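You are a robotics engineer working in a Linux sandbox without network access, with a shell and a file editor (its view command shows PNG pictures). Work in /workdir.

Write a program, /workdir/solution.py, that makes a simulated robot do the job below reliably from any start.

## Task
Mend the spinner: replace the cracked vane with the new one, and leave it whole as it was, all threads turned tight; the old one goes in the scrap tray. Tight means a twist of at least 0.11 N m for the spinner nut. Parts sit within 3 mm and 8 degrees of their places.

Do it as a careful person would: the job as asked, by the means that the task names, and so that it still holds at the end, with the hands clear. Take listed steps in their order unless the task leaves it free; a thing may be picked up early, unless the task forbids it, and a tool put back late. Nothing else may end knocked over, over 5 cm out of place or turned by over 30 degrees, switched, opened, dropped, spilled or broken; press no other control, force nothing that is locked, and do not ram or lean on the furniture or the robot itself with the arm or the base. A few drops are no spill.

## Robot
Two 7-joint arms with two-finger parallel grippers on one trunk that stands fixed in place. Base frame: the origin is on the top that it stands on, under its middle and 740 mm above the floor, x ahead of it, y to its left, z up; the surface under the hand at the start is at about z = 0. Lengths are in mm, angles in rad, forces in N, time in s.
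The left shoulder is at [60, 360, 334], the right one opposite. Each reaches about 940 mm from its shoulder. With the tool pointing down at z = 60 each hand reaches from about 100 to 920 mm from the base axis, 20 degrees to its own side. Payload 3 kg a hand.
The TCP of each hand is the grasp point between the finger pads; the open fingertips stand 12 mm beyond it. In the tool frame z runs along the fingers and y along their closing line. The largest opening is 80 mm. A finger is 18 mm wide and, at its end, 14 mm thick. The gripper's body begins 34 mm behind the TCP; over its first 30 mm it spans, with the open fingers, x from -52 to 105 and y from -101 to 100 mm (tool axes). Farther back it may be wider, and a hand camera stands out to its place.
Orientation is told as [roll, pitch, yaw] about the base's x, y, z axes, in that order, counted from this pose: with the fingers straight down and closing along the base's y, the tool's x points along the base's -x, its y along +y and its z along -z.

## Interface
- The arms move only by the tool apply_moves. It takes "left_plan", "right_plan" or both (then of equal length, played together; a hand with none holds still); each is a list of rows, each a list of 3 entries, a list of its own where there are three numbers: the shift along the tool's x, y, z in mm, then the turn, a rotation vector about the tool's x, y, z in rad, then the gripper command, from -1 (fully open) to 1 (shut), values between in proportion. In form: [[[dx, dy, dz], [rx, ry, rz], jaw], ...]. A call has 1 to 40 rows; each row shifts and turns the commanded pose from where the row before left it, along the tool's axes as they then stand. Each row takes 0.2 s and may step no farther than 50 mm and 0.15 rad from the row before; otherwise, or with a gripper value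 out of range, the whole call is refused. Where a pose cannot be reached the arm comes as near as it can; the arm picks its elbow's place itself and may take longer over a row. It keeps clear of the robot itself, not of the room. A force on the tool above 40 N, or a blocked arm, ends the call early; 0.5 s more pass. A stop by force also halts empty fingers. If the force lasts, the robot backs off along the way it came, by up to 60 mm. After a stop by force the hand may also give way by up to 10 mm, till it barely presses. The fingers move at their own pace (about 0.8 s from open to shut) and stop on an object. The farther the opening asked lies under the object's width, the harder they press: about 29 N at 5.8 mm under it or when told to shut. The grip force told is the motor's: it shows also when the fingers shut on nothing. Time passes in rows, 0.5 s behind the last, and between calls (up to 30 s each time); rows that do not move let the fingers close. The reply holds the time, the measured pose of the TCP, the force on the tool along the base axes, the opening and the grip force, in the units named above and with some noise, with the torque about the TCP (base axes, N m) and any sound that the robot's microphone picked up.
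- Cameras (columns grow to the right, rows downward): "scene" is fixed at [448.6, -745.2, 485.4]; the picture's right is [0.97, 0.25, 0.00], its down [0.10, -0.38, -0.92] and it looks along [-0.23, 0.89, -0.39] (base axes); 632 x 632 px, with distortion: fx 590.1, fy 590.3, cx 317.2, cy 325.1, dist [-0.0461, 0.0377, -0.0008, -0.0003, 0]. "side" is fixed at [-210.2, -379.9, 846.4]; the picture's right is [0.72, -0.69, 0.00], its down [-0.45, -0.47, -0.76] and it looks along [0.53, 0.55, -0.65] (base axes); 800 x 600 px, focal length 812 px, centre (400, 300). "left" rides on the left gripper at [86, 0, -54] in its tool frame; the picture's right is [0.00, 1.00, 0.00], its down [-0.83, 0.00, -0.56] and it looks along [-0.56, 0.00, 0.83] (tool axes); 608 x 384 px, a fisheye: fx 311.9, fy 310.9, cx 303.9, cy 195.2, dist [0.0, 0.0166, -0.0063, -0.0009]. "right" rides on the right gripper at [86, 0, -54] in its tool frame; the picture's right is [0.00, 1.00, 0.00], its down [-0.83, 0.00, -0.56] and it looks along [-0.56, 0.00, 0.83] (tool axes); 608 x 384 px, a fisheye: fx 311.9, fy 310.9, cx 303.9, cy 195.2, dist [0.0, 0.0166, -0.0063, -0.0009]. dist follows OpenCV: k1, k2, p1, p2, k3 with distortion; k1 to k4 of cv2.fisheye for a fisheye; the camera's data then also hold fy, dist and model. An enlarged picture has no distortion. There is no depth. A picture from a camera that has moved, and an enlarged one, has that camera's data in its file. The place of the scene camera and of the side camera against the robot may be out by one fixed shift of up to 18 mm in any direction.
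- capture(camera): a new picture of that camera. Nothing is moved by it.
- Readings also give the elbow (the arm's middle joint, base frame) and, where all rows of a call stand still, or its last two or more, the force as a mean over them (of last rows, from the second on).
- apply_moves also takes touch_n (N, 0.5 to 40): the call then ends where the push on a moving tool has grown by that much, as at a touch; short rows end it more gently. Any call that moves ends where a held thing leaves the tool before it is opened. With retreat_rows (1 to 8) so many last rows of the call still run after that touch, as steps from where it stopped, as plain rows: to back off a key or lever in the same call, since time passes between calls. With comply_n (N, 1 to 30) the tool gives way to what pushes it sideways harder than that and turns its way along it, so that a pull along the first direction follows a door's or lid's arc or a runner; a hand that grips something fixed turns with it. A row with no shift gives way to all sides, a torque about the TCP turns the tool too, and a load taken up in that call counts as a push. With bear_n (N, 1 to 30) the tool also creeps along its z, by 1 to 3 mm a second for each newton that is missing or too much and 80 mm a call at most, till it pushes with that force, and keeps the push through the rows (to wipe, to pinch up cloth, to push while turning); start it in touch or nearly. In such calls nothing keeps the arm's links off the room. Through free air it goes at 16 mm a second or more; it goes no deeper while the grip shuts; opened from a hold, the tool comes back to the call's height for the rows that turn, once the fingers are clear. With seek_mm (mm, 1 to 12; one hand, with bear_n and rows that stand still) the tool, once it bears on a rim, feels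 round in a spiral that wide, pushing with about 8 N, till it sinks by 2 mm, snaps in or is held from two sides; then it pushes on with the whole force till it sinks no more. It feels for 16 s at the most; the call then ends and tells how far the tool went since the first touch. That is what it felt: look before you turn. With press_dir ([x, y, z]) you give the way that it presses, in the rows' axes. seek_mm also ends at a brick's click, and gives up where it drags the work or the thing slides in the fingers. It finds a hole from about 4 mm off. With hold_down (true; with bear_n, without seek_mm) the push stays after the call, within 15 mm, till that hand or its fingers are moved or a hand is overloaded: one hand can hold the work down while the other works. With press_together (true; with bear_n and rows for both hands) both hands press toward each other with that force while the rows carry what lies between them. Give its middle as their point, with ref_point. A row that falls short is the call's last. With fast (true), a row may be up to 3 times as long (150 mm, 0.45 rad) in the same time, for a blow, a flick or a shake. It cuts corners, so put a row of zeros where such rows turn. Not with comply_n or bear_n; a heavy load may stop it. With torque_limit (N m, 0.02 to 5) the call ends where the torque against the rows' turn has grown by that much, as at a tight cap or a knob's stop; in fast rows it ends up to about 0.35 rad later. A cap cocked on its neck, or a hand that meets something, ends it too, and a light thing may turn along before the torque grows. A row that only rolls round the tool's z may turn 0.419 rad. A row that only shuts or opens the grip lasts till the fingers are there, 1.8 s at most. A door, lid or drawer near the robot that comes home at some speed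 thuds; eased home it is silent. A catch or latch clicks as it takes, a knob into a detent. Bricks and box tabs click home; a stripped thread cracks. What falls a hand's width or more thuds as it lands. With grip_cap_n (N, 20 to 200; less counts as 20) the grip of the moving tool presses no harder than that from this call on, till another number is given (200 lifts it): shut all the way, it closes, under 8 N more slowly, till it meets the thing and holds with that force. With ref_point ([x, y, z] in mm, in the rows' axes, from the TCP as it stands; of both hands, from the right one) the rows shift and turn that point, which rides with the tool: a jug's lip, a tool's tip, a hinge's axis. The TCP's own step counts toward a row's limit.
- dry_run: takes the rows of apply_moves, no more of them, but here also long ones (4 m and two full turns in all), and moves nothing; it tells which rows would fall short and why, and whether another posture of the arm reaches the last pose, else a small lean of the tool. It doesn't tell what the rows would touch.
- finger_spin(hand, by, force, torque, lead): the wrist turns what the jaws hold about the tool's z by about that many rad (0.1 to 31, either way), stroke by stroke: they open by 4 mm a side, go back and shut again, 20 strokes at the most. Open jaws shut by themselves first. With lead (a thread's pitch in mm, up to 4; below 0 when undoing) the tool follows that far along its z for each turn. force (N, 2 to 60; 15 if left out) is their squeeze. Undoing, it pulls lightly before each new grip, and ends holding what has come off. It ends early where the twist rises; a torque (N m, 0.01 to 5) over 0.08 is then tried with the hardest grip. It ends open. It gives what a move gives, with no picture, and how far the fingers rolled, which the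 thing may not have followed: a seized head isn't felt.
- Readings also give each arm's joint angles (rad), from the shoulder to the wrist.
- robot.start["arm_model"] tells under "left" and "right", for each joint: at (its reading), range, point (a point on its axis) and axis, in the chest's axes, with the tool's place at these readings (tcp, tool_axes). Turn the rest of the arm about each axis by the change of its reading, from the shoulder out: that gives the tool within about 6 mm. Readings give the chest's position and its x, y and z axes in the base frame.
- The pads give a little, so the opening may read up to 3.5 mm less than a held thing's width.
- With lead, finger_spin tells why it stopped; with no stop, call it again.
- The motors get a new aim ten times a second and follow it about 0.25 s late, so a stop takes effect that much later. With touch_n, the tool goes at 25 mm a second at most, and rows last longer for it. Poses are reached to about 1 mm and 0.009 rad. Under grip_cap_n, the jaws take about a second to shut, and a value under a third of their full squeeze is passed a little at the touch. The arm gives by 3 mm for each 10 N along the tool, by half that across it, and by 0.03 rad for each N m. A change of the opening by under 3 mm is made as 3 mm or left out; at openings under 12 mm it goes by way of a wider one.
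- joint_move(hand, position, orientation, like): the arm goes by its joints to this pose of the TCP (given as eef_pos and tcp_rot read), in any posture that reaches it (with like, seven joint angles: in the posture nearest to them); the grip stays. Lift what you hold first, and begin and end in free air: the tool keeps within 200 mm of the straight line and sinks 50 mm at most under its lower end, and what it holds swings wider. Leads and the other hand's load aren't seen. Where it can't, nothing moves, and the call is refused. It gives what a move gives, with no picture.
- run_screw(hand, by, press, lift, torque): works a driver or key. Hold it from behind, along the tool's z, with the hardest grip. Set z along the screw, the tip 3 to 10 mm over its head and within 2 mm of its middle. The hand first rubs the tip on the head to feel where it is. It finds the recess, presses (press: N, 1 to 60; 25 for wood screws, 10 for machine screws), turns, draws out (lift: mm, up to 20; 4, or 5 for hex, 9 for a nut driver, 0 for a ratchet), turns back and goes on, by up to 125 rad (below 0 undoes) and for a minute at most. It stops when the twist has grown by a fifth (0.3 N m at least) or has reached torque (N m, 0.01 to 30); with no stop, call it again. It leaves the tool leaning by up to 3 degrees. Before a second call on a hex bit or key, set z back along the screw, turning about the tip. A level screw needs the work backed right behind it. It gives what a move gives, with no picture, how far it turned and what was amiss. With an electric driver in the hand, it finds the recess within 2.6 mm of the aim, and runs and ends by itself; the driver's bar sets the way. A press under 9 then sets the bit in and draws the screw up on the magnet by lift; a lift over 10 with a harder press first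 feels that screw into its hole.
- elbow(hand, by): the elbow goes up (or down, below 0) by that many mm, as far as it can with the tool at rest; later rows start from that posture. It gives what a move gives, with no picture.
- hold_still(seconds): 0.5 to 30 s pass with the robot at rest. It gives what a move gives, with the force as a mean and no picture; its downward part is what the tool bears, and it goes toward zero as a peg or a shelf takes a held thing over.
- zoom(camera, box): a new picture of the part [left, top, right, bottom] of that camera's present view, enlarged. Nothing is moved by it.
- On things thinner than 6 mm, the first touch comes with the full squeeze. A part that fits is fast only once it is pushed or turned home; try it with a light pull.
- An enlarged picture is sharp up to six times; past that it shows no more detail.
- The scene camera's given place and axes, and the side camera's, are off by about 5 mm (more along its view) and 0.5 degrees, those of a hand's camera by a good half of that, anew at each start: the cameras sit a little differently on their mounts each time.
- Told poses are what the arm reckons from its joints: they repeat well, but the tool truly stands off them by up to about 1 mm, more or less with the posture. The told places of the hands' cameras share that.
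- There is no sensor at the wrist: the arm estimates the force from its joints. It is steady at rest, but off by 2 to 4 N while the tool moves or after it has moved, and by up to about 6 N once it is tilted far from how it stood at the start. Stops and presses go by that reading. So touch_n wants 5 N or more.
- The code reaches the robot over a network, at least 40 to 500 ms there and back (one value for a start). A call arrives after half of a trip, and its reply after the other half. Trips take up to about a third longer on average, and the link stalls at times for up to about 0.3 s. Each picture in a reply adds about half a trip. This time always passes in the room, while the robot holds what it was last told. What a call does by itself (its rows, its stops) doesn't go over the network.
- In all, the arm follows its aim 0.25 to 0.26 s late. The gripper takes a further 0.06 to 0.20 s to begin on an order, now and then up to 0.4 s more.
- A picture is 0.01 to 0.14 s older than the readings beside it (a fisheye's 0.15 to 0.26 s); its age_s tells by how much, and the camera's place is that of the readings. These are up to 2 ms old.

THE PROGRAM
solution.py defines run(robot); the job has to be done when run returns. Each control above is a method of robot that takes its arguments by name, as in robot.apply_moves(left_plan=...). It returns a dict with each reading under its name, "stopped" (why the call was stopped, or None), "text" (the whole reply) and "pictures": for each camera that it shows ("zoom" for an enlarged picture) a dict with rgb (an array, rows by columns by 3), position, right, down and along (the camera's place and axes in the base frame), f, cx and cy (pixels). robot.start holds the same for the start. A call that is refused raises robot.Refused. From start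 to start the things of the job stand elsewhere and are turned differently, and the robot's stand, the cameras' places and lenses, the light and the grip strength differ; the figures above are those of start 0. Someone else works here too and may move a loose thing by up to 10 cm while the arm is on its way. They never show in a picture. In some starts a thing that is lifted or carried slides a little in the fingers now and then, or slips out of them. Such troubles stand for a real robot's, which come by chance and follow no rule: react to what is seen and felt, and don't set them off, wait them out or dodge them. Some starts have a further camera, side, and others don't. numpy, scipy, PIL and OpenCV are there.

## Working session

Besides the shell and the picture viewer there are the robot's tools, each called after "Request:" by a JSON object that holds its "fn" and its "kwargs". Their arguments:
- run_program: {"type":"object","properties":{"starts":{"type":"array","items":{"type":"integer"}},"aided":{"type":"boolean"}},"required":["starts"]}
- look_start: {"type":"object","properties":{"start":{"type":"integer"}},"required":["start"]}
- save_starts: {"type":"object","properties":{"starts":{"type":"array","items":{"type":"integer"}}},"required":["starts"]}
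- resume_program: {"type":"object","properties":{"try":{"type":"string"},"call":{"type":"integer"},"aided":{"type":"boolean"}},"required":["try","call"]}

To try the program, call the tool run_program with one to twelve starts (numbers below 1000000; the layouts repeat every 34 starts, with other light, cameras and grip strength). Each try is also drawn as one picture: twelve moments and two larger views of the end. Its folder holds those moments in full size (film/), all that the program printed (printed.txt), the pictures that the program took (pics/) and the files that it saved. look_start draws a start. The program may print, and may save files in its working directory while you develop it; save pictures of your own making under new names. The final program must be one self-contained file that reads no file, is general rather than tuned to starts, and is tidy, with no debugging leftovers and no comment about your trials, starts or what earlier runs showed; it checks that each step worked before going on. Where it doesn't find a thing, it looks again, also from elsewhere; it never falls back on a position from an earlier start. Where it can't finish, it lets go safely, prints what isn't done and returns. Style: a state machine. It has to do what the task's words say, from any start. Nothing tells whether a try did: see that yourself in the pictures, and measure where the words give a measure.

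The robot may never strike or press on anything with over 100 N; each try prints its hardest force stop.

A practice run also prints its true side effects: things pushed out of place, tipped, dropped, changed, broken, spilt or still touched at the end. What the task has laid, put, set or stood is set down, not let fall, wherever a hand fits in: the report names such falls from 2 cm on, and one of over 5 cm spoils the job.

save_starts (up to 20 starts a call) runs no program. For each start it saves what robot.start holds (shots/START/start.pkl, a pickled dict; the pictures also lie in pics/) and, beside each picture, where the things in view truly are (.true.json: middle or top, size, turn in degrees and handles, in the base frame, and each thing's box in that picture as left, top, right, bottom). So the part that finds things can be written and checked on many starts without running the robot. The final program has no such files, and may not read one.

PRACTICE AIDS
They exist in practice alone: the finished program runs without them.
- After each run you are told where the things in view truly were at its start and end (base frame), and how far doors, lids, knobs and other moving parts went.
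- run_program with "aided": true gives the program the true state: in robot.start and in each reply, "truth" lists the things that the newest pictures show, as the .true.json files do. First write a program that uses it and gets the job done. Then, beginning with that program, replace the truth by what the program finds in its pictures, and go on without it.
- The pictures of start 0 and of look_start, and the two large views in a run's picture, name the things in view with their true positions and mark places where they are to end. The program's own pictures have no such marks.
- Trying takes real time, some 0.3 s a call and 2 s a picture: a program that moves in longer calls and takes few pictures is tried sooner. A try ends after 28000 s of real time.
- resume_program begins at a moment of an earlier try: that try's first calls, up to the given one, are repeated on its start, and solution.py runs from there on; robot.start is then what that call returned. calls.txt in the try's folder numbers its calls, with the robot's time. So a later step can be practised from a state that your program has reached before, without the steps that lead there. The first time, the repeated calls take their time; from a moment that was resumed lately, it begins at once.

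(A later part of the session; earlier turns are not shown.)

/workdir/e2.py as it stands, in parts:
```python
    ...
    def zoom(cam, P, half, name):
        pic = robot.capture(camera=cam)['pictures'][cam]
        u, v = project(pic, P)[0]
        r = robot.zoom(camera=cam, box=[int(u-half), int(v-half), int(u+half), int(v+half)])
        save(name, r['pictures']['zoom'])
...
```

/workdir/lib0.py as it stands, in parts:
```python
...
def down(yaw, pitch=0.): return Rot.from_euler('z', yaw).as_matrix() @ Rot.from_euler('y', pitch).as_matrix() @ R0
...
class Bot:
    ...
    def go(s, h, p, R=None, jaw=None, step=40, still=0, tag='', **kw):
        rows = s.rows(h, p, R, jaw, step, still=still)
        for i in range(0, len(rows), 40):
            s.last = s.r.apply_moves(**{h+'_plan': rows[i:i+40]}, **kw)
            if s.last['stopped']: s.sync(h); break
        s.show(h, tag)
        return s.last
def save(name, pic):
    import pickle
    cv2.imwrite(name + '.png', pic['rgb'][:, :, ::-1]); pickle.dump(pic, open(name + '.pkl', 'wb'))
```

Request:
{"fn": "run_program", "kwargs": {"starts": [0,1,2,3]}}

```text
start 0: the program ran to its end; ended at 34 s after 28 calls; force stops 0; side effects: none; picture: runs/008_start0/film.png
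truly, at the start (base frame, mm): spinner foot middle [260.0, 123.0, 108.0], turned -63.0 degrees; red vane middle [260.0, 123.0, 62.0], turned -63.0 degrees; vane spacer middle [260.0, 123.0, 89.0], turned -63.0 degrees; new vane middle [314.0, 359.0, 29.0], turned -87.0 degrees; vane spacer middle [260.0, 123.0, 143.0], turned -63.0 degrees; green vane middle [260.0, 123.0, 170.0], turned -63.0 degrees; thrust washer middle [260.0, 123.0, 194.0], turned -63.0 degrees; spinner nut middle [260.0, 123.0, 208.0], turned -63.0 degrees; cracked vane middle [260.0, 123.0, 116.0], turned -63.0 degrees; scrap top [346.0, -153.0, 4.0], turned -104.0 degrees; spinner leaflet middle [571.0, 103.0, 133.0], turned -88.0 degrees; scrap tray middle [346.0, -153.0, 15.0], turned -104.0 degrees; vane board middle [313.0, 359.0, 12.0], turned -88.0 degrees
truly, at the end (base frame, mm): spinner foot middle [260.0, 123.0, 108.0], turned -63.0 degrees; red vane middle [260.0, 123.0, 62.0], turned -63.0 degrees; vane spacer middle [260.0, 123.0, 89.0], turned -63.0 degrees; new vane middle [314.0, 359.0, 29.0], turned -87.0 degrees; vane spacer middle [260.0, 123.0, 143.0], turned -63.0 degrees; green vane middle [260.0, 123.0, 170.0], turned -63.0 degrees; thrust washer middle [260.0, 123.0, 194.0], turned -63.0 degrees; spinner nut middle [260.0, 123.0, 208.0], turned -63.0 degrees; cracked vane middle [260.0, 123.0, 116.0], turned -63.0 degrees; scrap top [346.0, -153.0, 4.0], turned -104.0 degrees; spinner leaflet middle [571.0, 103.0, 133.0], turned -88.0 degrees; vane board middle [313.0, 359.0, 12.0], turned -88.0 degrees; scrap tray middle [346.0, -153.0, 15.0], turned -104.0 degrees
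0.031] None
 11.8 [0, 0.5, 0] err [ 0.1 -0.2 -0.5] [ 2. -1. -4.] [1.1, -0.1, 0.1] [-0.14, 0.15, 0.09] [ 0.805 -0.105  0.351  2.274  0.042  0.965  0.033] None
 12.5 [0, -0.5, 0] err [ 0.1  0.2 -0.5] [ 4. -2. -4.] [1.0, 0.0, 0.1] [-0.15, 0.14, 0.08] [ 0.805 -0.105  0.351  2.274  0.044  0.965  0.033] None
 13.3 [0, -0.5, 0] err [-0.6 -0.4 -0.5] [ 4. -2. -4.] [2.4, -0.2, 0.4] [-0.13, 0.24, 0.09] [ 0.805 -0.11   0.351  2.279  0.045  0.963  0.031] None
 14.0 [0, 0, -10] err [-0.5 -0.5  0. ] [ 2. -1. -4.] [1.4, -0.3, 1.1] [-0.03, 0.03, 0.14] [ 0.805 -0.096  0.353  2.29   0.04   0.939  0.035] None
 14.8 [0, 0, 10] err [-0.4 -0.4  0. ] [ 4. -2. -4.] [2.1, -1.1, -0.6] [-0.07, 0.11, 0.05] [ 0.803 -0.112  0.353  2.278  0.045  0.965  0.031] None
 15.5 [5, 0, 0] err [-0.6 -0.7  0. ] [ 2. -1. -4.] [1.6, -1.3, 0.2] [0.02, 0.16, -0.01] [ 0.798 -0.103  0.347  2.271  0.042  0.967  0.024] None
 16.3 [-5, 0, 0] err [-0.7 -0.6 -0.1] [ 3. -4. -6.] [0.7, -0.7, -1.1] [-0.07, 0.05, 0.03] [ 0.803 -0.112  0.353  2.279  0.045  0.965  0.033] None
 17.8 roll-1.7 err [-0.4 -0.1  0.1] [-6. -1. -7.] [-1.1, -0.5, 0.3] [-0.13, -0.08, -0.03] [ 0.695 -0.112  0.459  2.272  0.058  0.974  1.726] None
 19.8 roll2.6  err [-0.4  0.  -0.5] [ 1.  3. 11.] [2.3, 0.1, -1.1] [-0.13, 0.2, 0.01] [ 0.813 -0.106  0.34   2.274  0.047  0.969 -0.885] None
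 21.8 roll2.6  err [-0.8  0.1 -1. ] [-2.  2.  6.] [1.3, -0.1, 0.3] [-0.07, 0.04, 0.06] [ 0.92  -0.101  0.237  2.274  0.031  0.969 -3.466] None
 23.7 roll-2.6 err [-0.3 -0.3 -0.5] [-4. -2. -7.] [0.2, 1.4, -1.2] [-0.33, -0.06, 0.1] [ 0.771 -0.108  0.384  2.272  0.045  0.97  -0.866] None
 24.9 roll-0.9 err [-0.6 -0.2 -0.6] [-4. -0. -2.] [1.2, 1.0, 1.2] [-0.06, 0.05, -0.01] [ 0.717 -0.11   0.436  2.272  0.052  0.972  0.024] None
 26.4 roll-1.7 err [-0.8 -0.2 -0.3] [-3. -1. -4.] [1.4, -1.7, -1.1] [0.0, 0.05, 0.04] [ 0.712 -0.11   0.442  2.272  0.054  0.972  1.724] None
 28.4 roll2.6  err [-0.7 -0.1 -0.6] [2. 1. 5.] [1.2, -0.6, 1.1] [-0.09, 0.07, -0.01] [ 0.827 -0.106  0.328  2.276  0.044  0.967 -0.878] None
 30.3 roll2.6  err [-0.3  0.2 -0.2] [-2.  3.  4.] [0.6, -0.7, 0.2] [-0.04, -0.04, -0.02] [ 0.93  -0.101  0.227  2.272  0.03   0.97  -3.466] None
 32.3 roll-2.6 err [-0.7 -0.1 -0.1] [-1.  3. -9.] [0.3, -0.1, -0.3] [-0.05, -0.03, 0.05] [ 0.782 -0.108  0.372  2.272  0.051  0.972 -0.869] None
 33.6 roll-0.9 err [-0.6 -0.4 -0.5] [-1. -2. -4.] [0.4, -1.1, 1.1] [-0.03, 0.03, -0.07] [ 0.728 -0.112  0.426  2.276  0.054  0.969  0.024] None
wall 20:54:28 40.557010889053345

start 1: the program ran to its end; ended at 34 s after 28 calls; force stops 0; side effects: none; picture: runs/008_start1/film.png
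truly, at the start (base frame, mm): spinner foot middle [141.0, 106.0, 108.0], turned -147.0 degrees; red vane middle [141.0, 106.0, 62.0], turned -147.0 degrees; vane spacer middle [141.0, 106.0, 89.0], turned -147.0 degrees; new vane middle [312.0, 339.0, 29.0], turned -91.0 degrees; vane spacer middle [141.0, 106.0, 143.0], turned -147.0 degrees; green vane middle [141.0, 106.0, 170.0], turned -147.0 degrees; thrust washer middle [141.0, 106.0, 194.0], turned -147.0 degrees; spinner nut middle [141.0, 106.0, 208.0], turned -147.0 degrees; cracked vane middle [141.0, 106.0, 116.0], turned -147.0 degrees; scrap top [337.0, -179.0, 4.0], turned -94.0 degrees; spinner leaflet middle [553.0, 69.0, 133.0], turned -91.0 degrees
truly, at the end (base frame, mm): spinner foot middle [141.0, 106.0, 108.0], turned -147.0 degrees; red vane middle [141.0, 106.0, 62.0], turned -147.0 degrees; vane spacer middle [141.0, 106.0, 89.0], turned -147.0 degrees; new vane middle [312.0, 339.0, 29.0], turned -91.0 degrees; vane spacer middle [141.0, 106.0, 143.0], turned -147.0 degrees; green vane middle [141.0, 106.0, 170.0], turned -147.0 degrees; thrust washer middle [141.0, 106.0, 194.0], turned -147.0 degrees; spinner nut middle [141.0, 106.0, 208.0], turned -147.0 degrees; cracked vane middle [141.0, 106.0, 116.0], turned -147.0 degrees; scrap top [337.0, -179.0, 4.0], turned -94.0 degrees; spinner leaflet middle [553.0, 69.0, 133.0], turned -91.0 degrees; vane board middle [311.0, 339.0, 12.0], turned -91.0 degrees; scrap tray middle [337.0, -179.0, 15.0], turned -94.0 degrees
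3  0.031] None
 12.0 [0, 0.5, 0] err [-0.5 -0.8  0. ] [ 3. -4. -0.] [-0.7, -1.1, 0.7] [0.15, -0.07, 0.1] [ 0.822 -0.108  0.335  2.276  0.042  0.963  0.031] None
 12.8 [0, -0.5, 0] err [-0.5 -0.2  0. ] [ 3. -4. -0.] [-0.9, -1.1, 0.7] [0.16, -0.1, 0.1] [ 0.822 -0.108  0.335  2.276  0.042  0.963  0.031] None
 13.6 [0, -0.5, 0] err [-0.5 -0.5  0. ] [ 3. -4. -0.] [-1.0, -1.0, 0.9] [0.17, -0.1, 0.06] [ 0.82  -0.11   0.335  2.279  0.042  0.963  0.03 ] None
 14.3 [0, 0, -10] err [-0.6 -0.5  0. ] [ 3. -4. -0.] [-1.5, -0.5, 1.6] [0.06, -0.23, 0.13] [ 0.82  -0.098  0.337  2.292  0.038  0.937  0.033] None
 15.1 [0, 0, 10] err [0.1 0.2 0.4] [ 4. -4. -0.] [-1.4, -0.3, 0.6] [0.13, -0.14, -0.07] [ 0.819 -0.108  0.335  2.276  0.042  0.965  0.03 ] None
 15.9 [5, 0, 0] err [ 0.  -0.2 -0.4] [ 3. -4. -0.] [-1.1, -0.5, 1.1] [0.02, -0.03, -0.03] [ 0.815 -0.101  0.332  2.271  0.038  0.963  0.023] None
 16.7 [-5, 0, 0] err [-0.7 -0.1 -0.3] [ 3. -4. -0.] [-0.7, -0.7, 1.3] [0.23, 0.02, -0.01] [ 0.819 -0.11   0.337  2.279  0.042  0.962  0.031] None
 18.3 roll-1.7 err [ 0.1 -0.4 -0.3] [-1. -4. -6.] [1.4, -0.8, 0.5] [0.17, 0.17, 0.1] [ 0.709 -0.112  0.443  2.276  0.054  0.967  1.724] None
 20.4 roll2.6  err [-0.3  0.1  0.2] [1. 3. 9.] [1.0, 0.6, 1.1] [0.02, 0.07, 0.01] [ 0.826 -0.106  0.328  2.274  0.044  0.97  -0.88 ] None
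 22.3 roll2.6  err [-0.3  0.2 -0.1] [ 2. -0.  6.] [0.1, 0.7, 0.0] [0.08, -0.02, -0.08] [ 0.93  -0.103  0.227  2.274  0.03   0.967 -3.466] None
 24.3 roll-2.6 err [ 0.2 -0.2  0.1] [ 0.  4. -7.] [-0.5, -0.1, 1.1] [-0.05, -0.12, -0.05] [ 0.782 -0.106  0.372  2.272  0.051  0.972 -0.873] None
 25.5 roll-0.9 err [ 0.  -0.2 -0.1] [-0. -2. -6.] [-0.9, -1.0, 2.0] [0.15, -0.19, -0.01] [ 0.728 -0.112  0.424  2.276  0.054  0.967  0.026] None
 27.1 roll-1.7 err [ 0.1 -0.2 -0.3] [-4. -4. -8.] [-0.7, -1.0, 0.9] [0.19, -0.12, -0.02] [ 0.726 -0.11   0.428  2.272  0.049  0.972  1.731] None
 29.1 roll2.6  err [-0.1  0.3  0.6] [1. 3. 6.] [-1.6, -0.6, 1.2] [0.24, -0.18, -0.03] [ 0.834 -0.105  0.319  2.272  0.044  0.972 -0.876] None
 31.1 roll2.6  err [ 0.2 -0.4 -0.7] [ 2. -2. 11.] [-0.4, -0.9, 1.7] [0.27, -0.1, 0.05] [ 0.937 -0.105  0.22   2.278  0.028  0.963 -3.471] None
 33.0 roll-2.6 err [-0.3 -0.7 -0.1] [ 3. -2. -3.] [-0.6, -0.6, 0.3] [0.13, -0.1, 0.08] [ 0.785 -0.112  0.368  2.278  0.049  0.963 -0.871] None
 34.2 roll-0.9 err [ 0.3  0.  -0.1] [ 1.  3. -4.] [-0.5, -0.1, 0.6] [0.17, -0.07, 0.07] [ 0.731 -0.108  0.421  2.272  0.059  0.969  0.019] None
wall 20:54:28 41.333970069885254

start 2: the program ran to its end; ended at 37 s after 28 calls; force stops 0; side effects: none; picture: runs/008_start2/film.png
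truly, at the start (base frame, mm): spinner foot middle [240.0, 89.0, 108.0], turned -108.0 degrees; red vane middle [240.0, 89.0, 62.0], turned -108.0 degrees; vane spacer middle [240.0, 89.0, 89.0], turned -108.0 degrees; new vane middle [323.0, 350.0, 29.0], turned -90.0 degrees; vane spacer middle [240.0, 89.0, 143.0], turned -108.0 degrees; green vane middle [240.0, 89.0, 170.0], turned -108.0 degrees; thrust washer middle [240.0, 89.0, 194.0], turned -108.0 degrees; spinner nut middle [240.0, 89.0, 208.0], turned -108.0 degrees; cracked vane middle [240.0, 89.0, 116.0], turned -108.0 degrees; scrap top [315.0, -176.0, 4.0], turned -60.0 degrees; spinner leaflet middle [569.0, 84.0, 133.0], turned -90.0 degrees; vane board middle [322.0, 350.0, 12.0], turned -90.0 degrees
truly, at the end (base frame, mm): spinner foot middle [240.0, 89.0, 108.0], turned -108.0 degrees; red vane middle [240.0, 89.0, 62.0], turned -108.0 degrees; vane spacer middle [240.0, 89.0, 89.0], turned -108.0 degrees; new vane middle [323.0, 350.0, 29.0], turned -90.0 degrees; vane spacer middle [240.0, 89.0, 143.0], turned -108.0 degrees; green vane middle [240.0, 89.0, 170.0], turned -108.0 degrees; thrust washer middle [240.0, 89.0, 194.0], turned -108.0 degrees; spinner nut middle [240.0, 89.0, 208.0], turned -108.0 degrees; cracked vane middle [240.0, 89.0, 116.0], turned -108.0 degrees; scrap top [315.0, -176.0, 4.0], turned -60.0 degrees; spinner leaflet middle [569.0, 84.0, 133.0], turned -90.0 degrees; vane board middle [322.0, 350.0, 12.0], turned -90.0 degrees; scrap tray middle [315.0, -176.0, 15.0], turned -60.0 degrees
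0.5, 0] err [-0.2 -0.9 -0.5] [-1. -3. -4.] [-0.9, -0.9, -1.2] [0.08, -0.2, -0.01] [ 0.7   -0.11   0.454  2.274  0.054  0.969  0.024] None
 14.6 [0, -0.5, 0] err [-0.2 -0.3 -0.5] [-1. -3. -4.] [-0.9, -0.8, -1.2] [0.07, -0.18, -0.02] [ 0.7   -0.11   0.454  2.274  0.054  0.969  0.024] None
 15.5 [0, -0.5, 0] err [-0.2  0.2 -0.5] [-1. -3. -4.] [-1.0, -0.8, -1.3] [0.09, -0.19, -0.01] [ 0.7   -0.11   0.454  2.274  0.054  0.969  0.024] None
 16.3 [0, 0, -10] err [ 0.1 -0.7 -0.2] [-1. -3. -4.] [-1.0, 0.6, 0.1] [-0.08, -0.17, -0.08] [ 0.7   -0.099  0.456  2.288  0.049  0.942  0.028] None
 17.1 [0, 0, 10] err [-0.1  0.1 -0.7] [-1. -3. -4.] [-1.2, -0.7, -0.4] [-0.01, -0.13, -0.08] [ 0.7   -0.112  0.454  2.274  0.054  0.967  0.024] None
 18.0 [5, 0, 0] err [ 0.5 -0.7 -0.9] [-1. -3. -4.] [-1.8, 0.1, -0.4] [-0.13, -0.18, 0.02] [ 0.695 -0.105  0.449  2.269  0.051  0.969  0.017] None
 18.8 [-5, 0, 0] err [ 0.2 -0.5 -0.9] [-2. -4. -4.] [-0.3, 0.1, -2.6] [0.03, -0.07, 0.0] [ 0.698 -0.112  0.454  2.276  0.054  0.967  0.024] None
 20.5 roll-1.7 err [ 0.2 -0.8 -1.4] [ 2.  3. -9.] [-2.2, 0.4, -0.4] [0.02, -0.26, -0.1] [ 0.593 -0.119  0.555  2.278  0.08   0.967  1.709] None
 22.5 roll2.6  err [ 0.  -0.2 -1.3] [-3.  2.  9.] [-0.6, 0.1, -0.7] [0.01, -0.1, -0.05] [ 0.733 -0.106  0.421  2.272  0.054  0.97  -0.89 ] None
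 24.5 roll2.6  err [-0.3  0.3 -0.8] [0. 2. 9.] [-1.0, -0.2, -1.1] [-0.06, -0.2, -0.06] [ 0.853 -0.103  0.302  2.274  0.038  0.969 -3.477] None
 26.7 roll-2.6 err [ 0.5 -0.5 -0.9] [-1.  3. -5.] [-2.3, 0.1, -0.4] [-0.17, -0.25, 0.05] [ 0.709 -0.108  0.442  2.272  0.059  0.972 -0.88 ] None
 27.9 roll-0.9 err [-0.4 -0.1 -1.1] [-2. -4. -7.] [-1.3, -0.6, -1.0] [0.1, -0.18, -0.09] [ 0.656 -0.113  0.497  2.276  0.061  0.967  0.023] None
 29.6 roll-1.7 err [-0.2 -0.1 -0.1] [-5.  1. -6.] [-2.0, -0.3, 0.1] [-0.06, -0.23, -0.01] [ 0.55  -0.119  0.599  2.269  0.079  0.977  1.707] None
 31.7 roll2.6  err [ 0.1  0.1 -0.9] [0. 0. 3.] [-1.3, 0.2, -0.3] [-0.02, -0.04, -0.01] [ 0.7   -0.11   0.454  2.274  0.059  0.967 -0.888] None
 33.7 roll2.6  err [-0.2  0.  -0.6] [-0. -3.  4.] [-1.4, -1.1, -1.1] [0.06, -0.2, 0.03] [ 0.829 -0.106  0.328  2.276  0.038  0.965 -3.471] None
 35.8 roll-2.6 err [ 0.5 -0.4 -0.7] [-5.  2. -7.] [-1.3, 0.6, 0.3] [-0.01, -0.18, 0.07] [ 0.684 -0.11   0.466  2.271  0.059  0.974 -0.878] None
 37.0 roll-0.9 err [ 0.4 -0.5 -0.8] [-3. -2. -7.] [-0.9, 0.0, 0.1] [-0.03, -0.15, -0.04] [ 0.634 -0.113  0.518  2.274  0.065  0.97   0.019] None
wall 20:54:34 46.1326162815094

start 3: the program ran to its end; ended at 37 s after 28 calls; force stops 0; side effects: none; picture: runs/008_start3/film.png
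truly, at the start (base frame, mm): spinner foot middle [299.0, 27.0, 108.0], turned -114.0 degrees; red vane middle [299.0, 27.0, 62.0], turned -114.0 degrees; vane spacer middle [299.0, 27.0, 89.0], turned -114.0 degrees; new vane middle [323.0, 324.0, 29.0], turned -89.0 degrees; vane spacer middle [299.0, 27.0, 143.0], turned -114.0 degrees; green vane middle [299.0, 27.0, 170.0], turned -114.0 degrees; thrust washer middle [299.0, 27.0, 194.0], turned -114.0 degrees; spinner nut middle [299.0, 27.0, 208.0], turned -114.0 degrees; cracked vane middle [299.0, 27.0, 116.0], turned -114.0 degrees; scrap top [299.0, -219.0, 4.0], turned -122.0 degrees; spinner leaflet middle [574.0, 64.0, 133.0], turned -89.0 degrees
truly, at the end (base frame, mm): spinner foot middle [299.0, 27.0, 108.0], turned -114.0 degrees; red vane middle [299.0, 27.0, 62.0], turned -114.0 degrees; vane spacer middle [299.0, 27.0, 89.0], turned -114.0 degrees; new vane middle [323.0, 324.0, 29.0], turned -89.0 degrees; vane spacer middle [299.0, 27.0, 143.0], turned -114.0 degrees; green vane middle [299.0, 27.0, 170.0], turned -114.0 degrees; thrust washer middle [299.0, 27.0, 194.0], turned -114.0 degrees; spinner nut middle [299.0, 27.0, 208.0], turned -114.0 degrees; cracked vane middle [299.0, 27.0, 116.0], turned -114.0 degrees; scrap top [299.0, -219.0, 4.0], turned -122.0 degrees; vane board middle [322.0, 325.0, 12.0], turned -89.0 degrees; spinner leaflet middle [574.0, 64.0, 133.0], turned -89.0 degrees; scrap tray middle [299.0, -219.0, 15.0], turned -122.0 degrees
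  ] None
 14.8 [0, 0.5, 0] err [-0.1  0.2 -0.1] [ 4. -2. -1.] [0.9, -0.6, 1.4] [0.02, 0.12, 0.15] [ 5.640e-01 -1.200e-01  5.860e-01  2.274e+00  8.000e-02  9.630e-01
  2.000e-03] None
 15.6 [0, -0.5, 0] err [ 0.1 -0.6 -0.1] [ 4. -2. -1.] [0.0, -0.4, 1.3] [-0.09, 0.32, 0.05] [ 0.564 -0.124  0.586  2.278  0.082  0.963  0.   ] None
 16.4 [0, -0.5, 0] err [0. 0. 0.] [ 4. -2. -1.] [0.0, -0.3, 1.3] [-0.08, 0.3, 0.05] [ 0.564 -0.124  0.586  2.278  0.082  0.963  0.   ] None
 17.2 [0, 0, -10] err [0.1 0.1 0.1] [ 4. -2. -1.] [-1.4, 0.7, 1.3] [-0.05, -0.06, 0.18] [ 0.562 -0.108  0.59   2.29   0.073  0.937  0.007] None
 18.0 [0, 0, 10] err [ 0.1 -0.2 -0.3] [ 4. -2. -1.] [-0.9, 0.8, 0.5] [-0.13, 0.26, 0.13] [ 0.564 -0.124  0.585  2.278  0.082  0.962  0.   ] None
 18.8 [5, 0, 0] err [ 0.4 -0.3  0. ] [ 4. -2. -1.] [-0.9, 0.9, 0.2] [-0.1, -0.03, -0.15] [ 0.559 -0.117  0.581  2.272  0.079  0.963 -0.007] None
 19.6 [-5, 0, 0] err [-0.4  0.  -0.7] [ 4. -2. -1.] [0.2, 0.2, 0.5] [-0.07, 0.21, 0.06] [ 0.564 -0.124  0.586  2.279  0.082  0.962  0.   ] None
 21.2 roll-1.7 err [ 0.4 -0.3  0. ] [-1.  3. -9.] [-0.1, 1.1, 0.9] [-0.14, 0.2, 0.17] [ 0.445 -0.129  0.7    2.269  0.103  0.977  1.691] None
 23.2 roll2.6  err [ 0.   0.  -0.4] [-0. -4. 10.] [0.0, 2.1, 0.8] [-0.35, 0.11, -0.04] [ 0.621 -0.117  0.531  2.274  0.068  0.967 -0.901] None
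 25.2 roll2.6  err [ 0.4 -0.1 -0.4] [ 4. -0.  7.] [0.3, 0.7, 0.6] [-0.15, 0.21, -0.04] [ 0.77  -0.11   0.382  2.278  0.052  0.963 -3.487] None
 27.1 roll-2.6 err [ 0.4 -0.1 -0.6] [-1. -4. -5.] [0.0, 2.5, 0.3] [-0.26, 0.1, 0.1] [ 0.623 -0.115  0.527  2.276  0.066  0.967 -0.885] None
 28.3 roll-0.9 err [ 0.6 -0.1 -0.3] [-2. -4. -2.] [0.2, 0.7, -0.2] [-0.12, 0.33, 0.12] [ 0.569 -0.119  0.579  2.272  0.073  0.97   0.007] None
 29.9 roll-1.7 err [ 0.3 -0.1  0.2] [-1. -2. -2.] [0.1, 0.1, 0.7] [-0.04, 0.04, 0.06] [ 0.456 -0.131  0.691  2.272  0.099  0.972  1.688] None
 31.9 roll2.6  err [-0.1  0.3 -0.5] [2. 3. 7.] [-1.1, 0.5, 1.1] [-0.11, -0.08, 0.2] [ 0.634 -0.115  0.517  2.272  0.073  0.969 -0.901] None
 33.9 roll2.6  err [ 0.4  0.1 -0.8] [-2. -5.  7.] [0.8, 1.6, 1.4] [-0.11, 0.22, 0.15] [ 0.778 -0.106  0.377  2.274  0.04   0.967 -3.477] None
 35.9 roll-2.6 err [-0.1  0.  -0.5] [-4. -2. -9.] [0.5, 2.0, 0.8] [-0.27, 0.23, -0.03] [ 0.635 -0.113  0.517  2.272  0.066  0.972 -0.88 ] None
 37.1 roll-0.9 err [ 0.2  0.1 -0.7] [-3. -1. -9.] [1.2, 1.1, 1.5] [-0.11, 0.29, 0.13] [ 0.581 -0.117  0.569  2.272  0.075  0.972  0.012] None
wall 20:54:35 48.07860350608826
```

```bash
cd /workdir; ls runs; grep wall runs/0{08,09,10,11}*/printed.txt; cat runs/*_start1/printed.txt
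```

```text
003_start0
004_start0
005_start0
006_start0
007_start0
008_start0
008_start1
008_start2
008_start3
runs/008_start0/printed.txt:wall 20:53:48
runs/008_start0/printed.txt:wall 20:54:28 40.557010889053345
runs/008_start1/printed.txt:wall 20:53:47
runs/008_start1/printed.txt:wall 20:54:28 41.333970069885254
runs/008_start2/printed.txt:wall 20:53:48
runs/008_start2/printed.txt:wall 20:54:34 46.1326162815094
runs/008_start3/printed.txt:wall 20:53:47
runs/008_start3/printed.txt:wall 20:54:35 48.07860350608826
wall 20:53:47
 left t 1.0 p [450.2, 419.3, 419.9] rot [0.002, -0.002, 0.003] F [1.8, 0.5, -0.2] M [-0.05, 0.26, -0.03] open 80.0 0.1 stop None q [-0.178, -0.522, 0.023, 2.361, 0.01, 1.3, -0.159] pics []
  3.3 arrive   err [-0.8 -0.4  0.2] [ 3. -4.  3.] [-1.0, -0.9, 0.7] [0.18, -0.09, 0.11] [ 0.822 -0.11   0.335  2.278  0.04   0.965  0.028] None
  4.1 still    err [-0.6 -0.5  0.2] [ 3. -4. -0.] [-1.1, -0.8, 0.8] [0.17, -0.09, 0.11] [ 0.82  -0.11   0.333  2.279  0.042  0.963  0.03 ] None
  5.7 still    err [-0.5 -0.5  0.2] [ 3. -4. -0.] [-1.0, -0.8, 0.8] [0.18, -0.08, 0.1] [ 0.82  -0.11   0.333  2.279  0.042  0.963  0.03 ] None
  6.5 [0.3, 0, 0] err [ 0.3 -0.7  0.1] [ 3. -4. -0.] [-0.8, -0.9, 0.5] [0.13, -0.06, 0.06] [ 0.82  -0.108  0.333  2.278  0.042  0.963  0.028] None
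  7.3 [0.3, 0, 0] err [-0.1 -0.7  0.1] [ 3. -4. -0.] [-0.8, -0.9, 0.5] [0.13, -0.04, 0.07] [ 0.82  -0.11   0.333  2.278  0.042  0.963  0.028] None
  8.1 [0.3, 0, 0] err [-0.4 -0.7  0.1] [ 3. -4. -0.] [-0.8, -1.0, 0.6] [0.14, -0.03, 0.07] [ 0.82  -0.11   0.333  2.278  0.042  0.963  0.028] None
  8.8 [-0.3, 0, 0] err [-0.1 -0.7  0.1] [ 3. -4. -0.] [-0.8, -0.9, 0.6] [0.12, -0.02, 0.07] [ 0.82  -0.11   0.333  2.278  0.042  0.963  0.028] None
  9.6 [-0.3, 0, 0] err [ 0.2 -0.6  0.1] [ 3. -4. -0.] [-0.8, -0.8, 0.6] [0.12, -0.03, 0.06] [ 0.82  -0.11   0.333  2.278  0.042  0.963  0.028] None
 10.4 [-0.3, 0, 0] err [-0.6 -0.6  0.1] [ 3. -4. -0.] [-0.5, -0.9, 0.6] [0.16, -0.01, 0.05] [ 0.82  -0.11   0.335  2.279  0.042  0.963  0.03 ] None
 11.2 [0, 0.5, 0] err [-0.5 -0.2  0. ] [ 3. -4. -0.] [-0.8, -1.1, 0.7] [0.16, -0.1, 0.09] [ 0.822 -0.106  0.335  2.276  0.04   0.963  0.031] None
 12.0 [0, 0.5, 0] err [-0.5 -0.8  0. ] [ 3. -4. -0.] [-0.7, -1.1, 0.7] [0.15, -0.07, 0.1] [ 0.822 -0.108  0.335  2.276  0.042  0.963  0.031] None
 12.8 [0, -0.5, 0] err [-0.5 -0.2  0. ] [ 3. -4. -0.] [-0.9, -1.1, 0.7] [0.16, -0.1, 0.1] [ 0.822 -0.108  0.335  2.276  0.042  0.963  0.031] None
 13.6 [0, -0.5, 0] err [-0.5 -0.5  0. ] [ 3. -4. -0.] [-1.0, -1.0, 0.9] [0.17, -0.1, 0.06] [ 0.82  -0.11   0.335  2.279  0.042  0.963  0.03 ] None
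 14.3 [0, 0, -10] err [-0.6 -0.5  0. ] [ 3. -4. -0.] [-1.5, -0.5, 1.6] [0.06, -0.23, 0.13] [ 0.82  -0.098  0.337  2.292  0.038  0.937  0.033] None
 15.1 [0, 0, 10] err [0.1 0.2 0.4] [ 4. -4. -0.] [-1.4, -0.3, 0.6] [0.13, -0.14, -0.07] [ 0.819 -0.108  0.335  2.276  0.042  0.965  0.03 ] None
 15.9 [5, 0, 0] err [ 0.  -0.2 -0.4] [ 3. -4. -0.] [-1.1, -0.5, 1.1] [0.02, -0.03, -0.03] [ 0.815 -0.101  0.332  2.271  0.038  0.963  0.023] None
 16.7 [-5, 0, 0] err [-0.7 -0.1 -0.3] [ 3. -4. -0.] [-0.7, -0.7, 1.3] [0.23, 0.02, -0.01] [ 0.819 -0.11   0.337  2.279  0.042  0.962  0.031] None
 18.3 roll-1.7 err [ 0.1 -0.4 -0.3] [-1. -4. -6.] [1.4, -0.8, 0.5] [0.17, 0.17, 0.1] [ 0.709 -0.112  0.443  2.276  0.054  0.967  1.724] None
 20.4 roll2.6  err [-0.3  0.1  0.2] [1. 3. 9.] [1.0, 0.6, 1.1] [0.02, 0.07, 0.01] [ 0.826 -0.106  0.328  2.274  0.044  0.97  -0.88 ] None
 22.3 roll2.6  err [-0.3  0.2 -0.1] [ 2. -0.  6.] [0.1, 0.7, 0.0] [0.08, -0.02, -0.08] [ 0.93  -0.103  0.227  2.274  0.03   0.967 -3.466] None
 24.3 roll-2.6 err [ 0.2 -0.2  0.1] [ 0.  4. -7.] [-0.5, -0.1, 1.1] [-0.05, -0.12, -0.05] [ 0.782 -0.106  0.372  2.272  0.051  0.972 -0.873] None
 25.5 roll-0.9 err [ 0.  -0.2 -0.1] [-0. -2. -6.] [-0.9, -1.0, 2.0] [0.15, -0.19, -0.01] [ 0.728 -0.112  0.424  2.276  0.054  0.967  0.026] None
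 27.1 roll-1.7 err [ 0.1 -0.2 -0.3] [-4. -4. -8.] [-0.7, -1.0, 0.9] [0.19, -0.12, -0.02] [ 0.726 -0.11   0.428  2.272  0.049  0.972  1.731] None
 29.1 roll2.6  err [-0.1  0.3  0.6] [1. 3. 6.] [-1.6, -0.6, 1.2] [0.24, -0.18, -0.03] [ 0.834 -0.105  0.319  2.272  0.044  0.972 -0.876] None
 31.1 roll2.6  err [ 0.2 -0.4 -0.7] [ 2. -2. 11.] [-0.4, -0.9, 1.7] [0.27, -0.1, 0.05] [ 0.937 -0.105  0.22   2.278  0.028  0.963 -3.471] None
 33.0 roll-2.6 err [-0.3 -0.7 -0.1] [ 3. -2. -3.] [-0.6, -0.6, 0.3] [0.13, -0.1, 0.08] [ 0.785 -0.112  0.368  2.278  0.049  0.963 -0.871] None
 34.2 roll-0.9 err [ 0.3  0.  -0.1] [ 1.  3. -4.] [-0.5, -0.1, 0.6] [0.17, -0.07, 0.07] [ 0.731 -0.108  0.421  2.272  0.059  0.969  0.019] None
wall 20:54:28 41.333970069885254grep: runs/009*/printed.txt: No such file or directory
grep: runs/010*/printed.txt: No such file or directory
grep: runs/011*/printed.txt: No such file or directory
```

```bash
cd /workdir; cat > e5.py <<'EOF'
LOG = open('log.txt', 'w', buffering=1)
def log(*a): print(*a, file=LOG)
def run(robot):
    b = Bot(robot); b.show = lambda *a: None
    T = {t['name']: t for t in robot.start['truth']}
    S = np.array(T['spinner foot']['centre']); S[2] = 0
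    def tr(r): return [(t['name'][8:], t.get('centre'), t['yaw'], t.get('tilt')) for t in r.get('truth', []) if t['name'] in ('spinner nut', 'spinner foot')]
    def play(rows, tag, **kw):
        b.last = r = robot.apply_moves(right_plan=rows, **kw)
        extra = [l for l in r['text'].split('\n') if not l.startswith(('left', 'right', 'chest', 'clock'))]
        log(f"{r['clock']:5.1f} {tag:8s}", (np.array(r['right_eef_pos']) - S).round(1), r['right_tcp_rot'], r['right_ft_force'], r['right_moment'][2], r['right_opening'], r['right_grip_force'], r['right_joint angles'][6], extra, tr(r))
        return r
    def look(name):
        r = robot.capture(camera='right'); pic = r['pictures']['right']; log('   look', tr(r))
        save(name, robot.zoom(camera='right', box=[244, 250, 364, 370])['pictures']['zoom'])
    b.go('left', [450, 420, 420])
    bear = np.arctan2(S[1] + 360, S[0] - 60)
    yaw = bear - 1.7
    b.go('right', [S[0], S[1], 330], down(yaw), jaw=0.1)
    b.go('right', [S[0], S[1], 214], down(yaw))
    look('n0')
    OPEN = 0.12
    def jaw(j): return [[[0,0,0],[0,0,0],j]]
    def turn(a, dz, j, rate=.418):
        n = int(np.ceil(abs(a)/rate)); return [[[0,0,-dz/n],[0,0,-a/n],j]]*n
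    A = 5.0; lead = 1/(2*np.pi)
    play(jaw(1), 'shut')
    for k in range(4): play(turn(.06, 0, 1, .03), 'break')
    play(turn(A-.24, A*lead, 1), 'undo')
    for k in range(8):
        play(jaw(OPEN) + turn(-A, 0, OPEN) + jaw(1) + turn(A, A*lead, 1), 'undo')
    look('n1')
    for k in range(3): play([[[0,0,-2],[0,0,0],1]]+jaw(1)*2, 'pull')
    play([[[0,0,-5],[0,0,0],1]]*3, 'pull')
    look('n2')
    play([[[0,0,5],[0,0,0],1]]*3, 'down')
    for k in range(4): play([[[0,0,2],[0,0,0],1]]+jaw(1)*2, 'down')
    look('n3')
    for k in range(7):
        play(turn(-A, -A*lead*(k>0), 1) + jaw(OPEN) + turn(A, 0, OPEN) + jaw(1), 'do')
    look('n4')
    for k in range(12):
        r = play(turn(-.8, -.8*lead, 1, .04), 'tighten', torque_limit=0.15)
        if r['stopped']: break
        if k % 6 == 5: play(jaw(OPEN) + turn(4.8, 0, OPEN) + jaw(1), 'back')
    look('n5')
    for k in range(8): play(turn(-.03, 0, 1, .03)+jaw(1)*2, 'more')
    look('n6')
EOF
cat lib0.py e5.py > solution.py
```

```text
(no output)
```

Request:
{"fn": "run_program", "kwargs": {"starts": [0,2], "aided": true}}

```text
start 0: the program ran to its end; ended at 156 s after 59 calls; force stops 0; side effects: sp nut is still touched; picture: runs/009_start0/film.png
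truly, at the start (base frame, mm): spinner foot middle [260.0, 123.0, 108.0], turned -63.0 degrees; red vane middle [260.0, 123.0, 62.0], turned -63.0 degrees; vane spacer middle [260.0, 123.0, 89.0], turned -63.0 degrees; new vane middle [314.0, 359.0, 29.0], turned -87.0 degrees; vane spacer middle [260.0, 123.0, 143.0], turned -63.0 degrees; green vane middle [260.0, 123.0, 170.0], turned -63.0 degrees; thrust washer middle [260.0, 123.0, 194.0], turned -63.0 degrees; spinner nut middle [260.0, 123.0, 208.0], turned -63.0 degrees; cracked vane middle [260.0, 123.0, 116.0], turned -63.0 degrees; scrap top [346.0, -153.0, 4.0], turned -104.0 degrees; spinner leaflet middle [571.0, 103.0, 133.0], turned -88.0 degrees; scrap tray middle [346.0, -153.0, 15.0], turned -104.0 degrees; vane board middle [313.0, 359.0, 12.0], turned -88.0 degrees
truly, at the end (base frame, mm): spinner foot middle [260.0, 123.0, 108.0], turned -68.0 degrees; red vane middle [260.0, 123.0, 62.0], turned -68.0 degrees; vane spacer middle [260.0, 123.0, 89.0], turned -68.0 degrees; new vane middle [314.0, 359.0, 29.0], turned -87.0 degrees; vane spacer middle [260.0, 123.0, 143.0], turned -68.0 degrees; green vane middle [260.0, 123.0, 170.0], turned -68.0 degrees; thrust washer middle [260.0, 123.0, 194.0], turned -68.0 degrees; spinner nut middle [260.0, 123.0, 208.0], turned -11.0 degrees; cracked vane middle [260.0, 123.0, 116.0], turned -68.0 degrees; scrap top [346.0, -153.0, 4.0], turned -104.0 degrees; vane board middle [313.0, 359.0, 12.0], turned -88.0 degrees; spinner leaflet middle [571.0, 103.0, 133.0], turned -88.0 degrees; scrap tray middle [346.0, -153.0, 15.0], turned -104.0 degrees

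start 2: the program ran to its end; ended at 150 s after 57 calls; force stops 0; side effects: sp nut is still touched; picture: runs/009_start2/film.png
truly, at the start (base frame, mm): spinner foot middle [240.0, 89.0, 108.0], turned -108.0 degrees; red vane middle [240.0, 89.0, 62.0], turned -108.0 degrees; vane spacer middle [240.0, 89.0, 89.0], turned -108.0 degrees; new vane middle [323.0, 350.0, 29.0], turned -90.0 degrees; vane spacer middle [240.0, 89.0, 143.0], turned -108.0 degrees; green vane middle [240.0, 89.0, 170.0], turned -108.0 degrees; thrust washer middle [240.0, 89.0, 194.0], turned -108.0 degrees; spinner nut middle [240.0, 89.0, 208.0], turned -108.0 degrees; cracked vane middle [240.0, 89.0, 116.0], turned -108.0 degrees; scrap top [315.0, -176.0, 4.0], turned -60.0 degrees; spinner leaflet middle [569.0, 84.0, 133.0], turned -90.0 degrees; vane board middle [322.0, 350.0, 12.0], turned -90.0 degrees
truly, at the end (base frame, mm): spinner foot middle [240.0, 88.0, 108.0], turned -106.0 degrees; red vane middle [240.0, 88.0, 62.0], turned -106.0 degrees; vane spacer middle [240.0, 88.0, 89.0], turned -106.0 degrees; new vane middle [323.0, 350.0, 29.0], turned -90.0 degrees; vane spacer middle [240.0, 88.0, 143.0], turned -106.0 degrees; green vane middle [240.0, 88.0, 170.0], turned -106.0 degrees; thrust washer middle [240.0, 88.0, 194.0], turned -109.0 degrees; spinner nut middle [240.0, 88.0, 208.0], turned 30.0 degrees; cracked vane middle [240.0, 88.0, 116.0], turned -106.0 degrees; scrap top [315.0, -176.0, 4.0], turned -60.0 degrees; scrap tray middle [315.0, -176.0, 15.0], turned -60.0 degrees; vane board middle [322.0, 350.0, 12.0], turned -90.0 degrees; spinner leaflet middle [569.0, 84.0, 133.0], turned -90.0 degrees
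```

```bash
cd /workdir; cat runs/009_start0/log.txt | sed 's/, /,/g; s/\.0\([],]\)/\1/g'
```

```text
   look [('foot',[260,123,108],-63,0),('nut',[260,123,208],-63,0)]
  5.6 shut     [ -0.6  -0.4 214.2] [0,0,-0.517] [-0.6,-1.1,0.5] 0.01 24.3 29.1 1.745 [] [('foot',[260,123,108],-63,0),('nut',[260,123,208],-63,0)]
  6.5 break    [ -0.6  -0.5 214.2] [-0.002,0,-0.464] [0.2,0.3,0] -0.14 24.3 29.3 1.691 [] [('foot',[260,123,108],-63,0),('nut',[260,123,208],-61,0)]
  7.5 break    [ -0.6  -0.6 214.2] [-0.002,0,-0.408] [0.5,-0.9,-0.4] -0.16 24.3 29.0 1.635 [] [('foot',[260,123,108],-63,0),('nut',[260,123,208],-58,0)]
  8.4 break    [ -0.7  -0.6 214.2] [-0.002,0,-0.347] [0.6,-1.9,0.9] -0.09 24.3 29.0 1.574 [] [('foot',[260,123,108],-63,0),('nut',[260,123,208],-55,0)]
  9.4 break    [ -0.7  -0.7 214.2] [0,0,-0.281] [0.8,0,-1.2] -0.1 24.3 28.8 1.508 [] [('foot',[260,123,108],-63,0),('nut',[260,123,208],-51,0)]
 12.4 undo     [ -0.8   0.6 215. ] [0.004,-0.002,-1.799] [2,2.7,0.6] 0.16 24.3 28.7 -3.203 [] [('foot',[259,123,108],-61,0),('nut',[259,123,208],-138,0)]
 19.3 undo     [ -0.4  -0.5 216. ] [-0.002,-0.003,-1.798] [-1.2,-1.7,0] 0.15 24.3 28.9 -3.215 [] [('foot',[259,123,108],-61,0),('nut',[260,123,209],149,0)]
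 26.6 undo     [-7.000e-01 -2.000e-01  2.173e+02] [-0.002,-0.004,-1.803] [0.4,0.8,-0.7] -0.01 24.3 28.6 -3.213 [] [('foot',[259,123,108],-61,0),('nut',[259,123,210],76,0)]
 33.2 undo     [ -0.9  -0.5 219.6] [-0.002,-0.004,-1.798] [1.9,-2.3,0.2] 0.02 24.3 28.8 -3.227 [] [('foot',[259,123,108],-61,0),('nut',[259,123,211],3,0)]
 40.5 undo     [-1.000e-01 -3.000e-01  2.208e+02] [-0.004,-0.007,-1.807] [-0.5,-3.8,3.6] 0.06 24.3 29.0 -3.22 [] [('foot',[260,123,108],-61,0),('nut',[260,124,212],-70,0)]
 47.9 undo     [-2.000e-01 -1.000e-01  2.208e+02] [-0.004,-0.002,-1.799] [-0.6,-2.1,-1.1] 0.02 24.3 29.0 -3.232 [] [('foot',[259,123,108],-61,0),('nut',[260,123,212],-142,0)]
 54.5 undo     [ -0.8  -0.4 222.4] [-0.002,0.002,-1.799] [0.6,-1.7,1.8] 0.06 24.3 29.0 -3.234 [] [('foot',[259,123,108],-61,0),('nut',[259,123,213],145,0)]
 61.6 undo     [-8.00e-01 -2.00e-01  2.23e+02] [-0.003,-0.002,-1.803] [1.4,0.2,0.7] 0.0 24.3 29.0 -3.234 [] [('foot',[259,123,108],-61,0),('nut',[259,124,214],72,0)]
 68.2 undo     [-5.000e-01 -1.000e-01  2.251e+02] [-0.002,-0.002,-1.803] [1.4,-2.1,-0.5] 0.0 24.7 28.8 -3.236 [] [('foot',[259,123,108],-61,0),('nut',[259,124,215],-1,0)]
   look [('foot',[259,123,108],-61,0),('nut',[260,124,215],-1,0)]
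 69.5 pull     [ -0.5   0.  226.9] [-0.002,-0.002,-1.806] [1.1,-0.9,-1.4] 0.11 24.7 28.9 -3.236 [] [('foot',[259,123,108],-61,0),('nut',[260,124,217],-2,0)]
 70.7 pull     [ -0.5  -0.3 228.7] [-0.002,-0.002,-1.806] [0.7,-0.1,-0.2] 0.09 24.7 28.8 -3.239 [] [('foot',[259,123,108],-61,0),('nut',[260,124,218],-2,0)]
 71.8 pull     [-5.000e-01 -2.000e-01  2.306e+02] [-0.002,-0.002,-1.806] [2.7,-1.1,-0.7] 0.01 24.7 29.2 -3.243 [] [('foot',[259,123,108],-61,0),('nut',[260,124,220],-2,0)]
 73.0 pull     [-3.000e-01 -2.000e-01  2.459e+02] [-0.002,-0.002,-1.806] [0.7,-1.6,-0.8] -0.01 24.7 28.6 -3.267 [] [('foot',[259,123,108],-61,0),('nut',[260,124,235],-2,0)]
   look [('foot',[259,123,108],-61,0),('nut',[260,124,236],-2,0)]
 74.3 down     [-8.000e-01 -2.000e-01  2.309e+02] [-0.002,-0.002,-1.806] [1.7,-0.4,-0.7] 0.05 24.7 28.9 -3.243 [] [('foot',[259,123,108],-61,0),('nut',[259,124,221],-2,0)]
 75.5 down     [-7.000e-01 -2.000e-01  2.288e+02] [-0.002,-0.002,-1.806] [1.4,-0.3,0] 0.18 24.7 29.3 -3.239 [] [('foot',[259,123,108],-61,0),('nut',[259,123,218],-2,0)]
 76.7 down     [ -0.4  -0.4 227. ] [-0.002,-0.002,-1.806] [0.8,-1.2,0.7] 0.13 24.7 28.8 -3.236 [] [('foot',[259,123,108],-61,0),('nut',[260,124,217],-2,0)]
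 77.8 down     [ -0.7  -0.3 224.1] [-0.002,-0.002,-1.806] [-0.8,-1.6,-1.3] 0.08 24.3 28.9 -3.232 [] [('foot',[259,123,108],-61,0),('nut',[259,123,214],-1,0)]
 79.0 down     [ -0.7  -0.3 224.1] [-0.003,-0.002,-1.806] [-0.7,-3.3,2.7] 0.15 24.3 29.2 -3.232 [] [('foot',[259,123,108],-61,0),('nut',[259,123,214],-1,0)]
   look [('foot',[259,123,108],-61,0),('nut',[259,123,214],-1,0)]
 86.1 do       [-4.000e-01 -2.000e-01  2.231e+02] [0.002,-0.005,-1.803] [-1.5,1.2,2.1] 0.13 24.3 29.5 -3.227 [] [('foot',[259,123,108],-61,0),('nut',[259,123,213],76,0)]
 92.9 do       [-5.000e-01 -1.000e-01  2.214e+02] [-0.002,0.003,-1.803] [-1.7,0.2,0.9] 0.06 24.3 28.7 -3.229 [] [('foot',[259,123,108],-61,0),('nut',[259,123,212],152,0)]
100.0 do       [-5.000e-01  1.000e-01  2.202e+02] [-0.002,0,-1.805] [1.5,0.9,1.1] -0.01 24.3 29.2 -3.222 [] [('foot',[259,123,108],-61,0),('nut',[259,123,211],-135,0)]
106.6 do       [-6.000e-01 -1.000e-01  2.192e+02] [-0.003,0.002,-1.799] [0.3,-0.8,1.1] 0.07 24.7 29.4 -3.227 [] [('foot',[259,123,108],-61,0),('nut',[259,123,210],-61,0)]
113.2 do       [-4.000e-01 -2.000e-01  2.179e+02] [0,0.002,-1.805] [-0.6,-1.2,0.6] 0.0 25.1 29.2 -3.215 [] [('foot',[259,123,108],-61,0),('nut',[259,123,210],15,0)]
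119.7 do       [-5.000e-01  1.000e-01  2.167e+02] [-0.005,0.002,-1.805] [0.5,-0.7,1.2] 0.03 25.1 28.6 -3.217 [] [('foot',[259,123,108],-61,0),('nut',[259,123,209],91,0)]
126.3 do       [-5.000e-01 -2.000e-01  2.153e+02] [0,-0.002,-1.805] [-2.1,0.9,0.4] 0.1 25.1 29.2 -3.208 [] [('foot',[259,124,108],-61,0),('nut',[259,124,208],166,0)]
   look [('foot',[259,124,108],-61,0),('nut',[259,124,208],166,0)]
131.0 tighten  [-5.000e-01  1.000e-01  2.152e+02] [0.002,-0.004,-2.601] [-1.4,-0.7,2] 0.09 25.1 28.9 -2.423 [] [('foot',[260,124,108],-61,0),('nut',[260,124,208],120,0)]
136.3 tighten  [-7.00e-01  2.00e-01  2.15e+02] [0.004,0,2.88] [2.9,0.2,-0.4] 0.09 25.1 29.0 -1.625 [] [('foot',[259,124,108],-61,0),('nut',[259,124,208],74,0)]
141.3 tighten  [ 0.000e+00 -2.000e-01  2.149e+02] [0.003,0.004,2.08] [1.4,0.6,-3.8] 0.12 25.1 29.1 -0.834 [] [('foot',[260,123,108],-62,0),('nut',[260,123,208],28,0)]
145.8 tighten  [-2.000e-01 -6.000e-01  2.149e+02] [0.005,0.004,1.49] [-0.4,-0.8,0.9] -0.15 25.1 29.0 -0.257 ['stopped in row 16 (right hand): the torque grew by the amount asked; the commanded pose is now the measured one'] [('foot',[260,123,108],-68,0),('nut',[260,123,208],-5,0)]
   look [('foot',[260,123,108],-68,0),('nut',[260,123,208],-5,0)]
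147.9 more     [-2.000e-01 -6.000e-01  2.149e+02] [0.007,0.003,1.47] [2.2,-1.2,3.9] 0.17 25.1 29.0 -0.237 [] [('foot',[260,123,108],-68,0),('nut',[260,123,208],-7,0)]
149.0 more     [-2.000e-01 -6.000e-01  2.149e+02] [0.007,0.002,1.44] [1.8,-0.2,3.3] 0.23 25.1 29.3 -0.209 [] [('foot',[260,123,108],-68,0),('nut',[260,123,208],-8,0)]
150.2 more     [-2.000e-01 -6.000e-01  2.149e+02] [0.007,0.002,1.41] [2.3,-2,3.8] 0.27 25.1 29.2 -0.182 [] [('foot',[260,123,108],-68,0),('nut',[260,123,208],-10,0)]
151.3 more     [-2.000e-01 -4.000e-01  2.149e+02] [0.007,0.001,1.38] [0.8,0.1,2.6] 0.21 25.1 29.0 -0.15 [] [('foot',[260,123,108],-68,0),('nut',[260,123,208],-11,0)]
152.5 more     [-1.000e-01 -1.000e-01  2.148e+02] [0.004,0,1.352] [0.6,1.3,3.1] 0.26 25.1 28.5 -0.119 [] [('foot',[260,123,108],-68,0),('nut',[260,123,208],-11,0)]
153.7 more     [-1.000e-01 -1.000e-01  2.147e+02] [0.002,0,1.323] [1.9,0.4,1.9] 0.29 25.1 29.0 -0.087 [] [('foot',[260,123,108],-68,0),('nut',[260,123,208],-11,0)]
154.8 more     [-1.000e-01 -3.000e-01  2.146e+02] [0.005,0.002,1.292] [0.1,-1.2,1.7] 0.11 25.1 29.1 -0.059 [] [('foot',[260,123,108],-68,0),('nut',[260,123,208],-11,0)]
156.0 more     [-1.000e-01 -1.000e-01  2.146e+02] [0.002,0,1.258] [0.1,-0.2,1.9] 0.18 25.1 29.6 -0.023 [] [('foot',[260,123,108],-68,0),('nut',[260,123,208],-11,0)]
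   look [('foot',[260,123,108],-68,0),('nut',[260,123,208],-11,0)]
```

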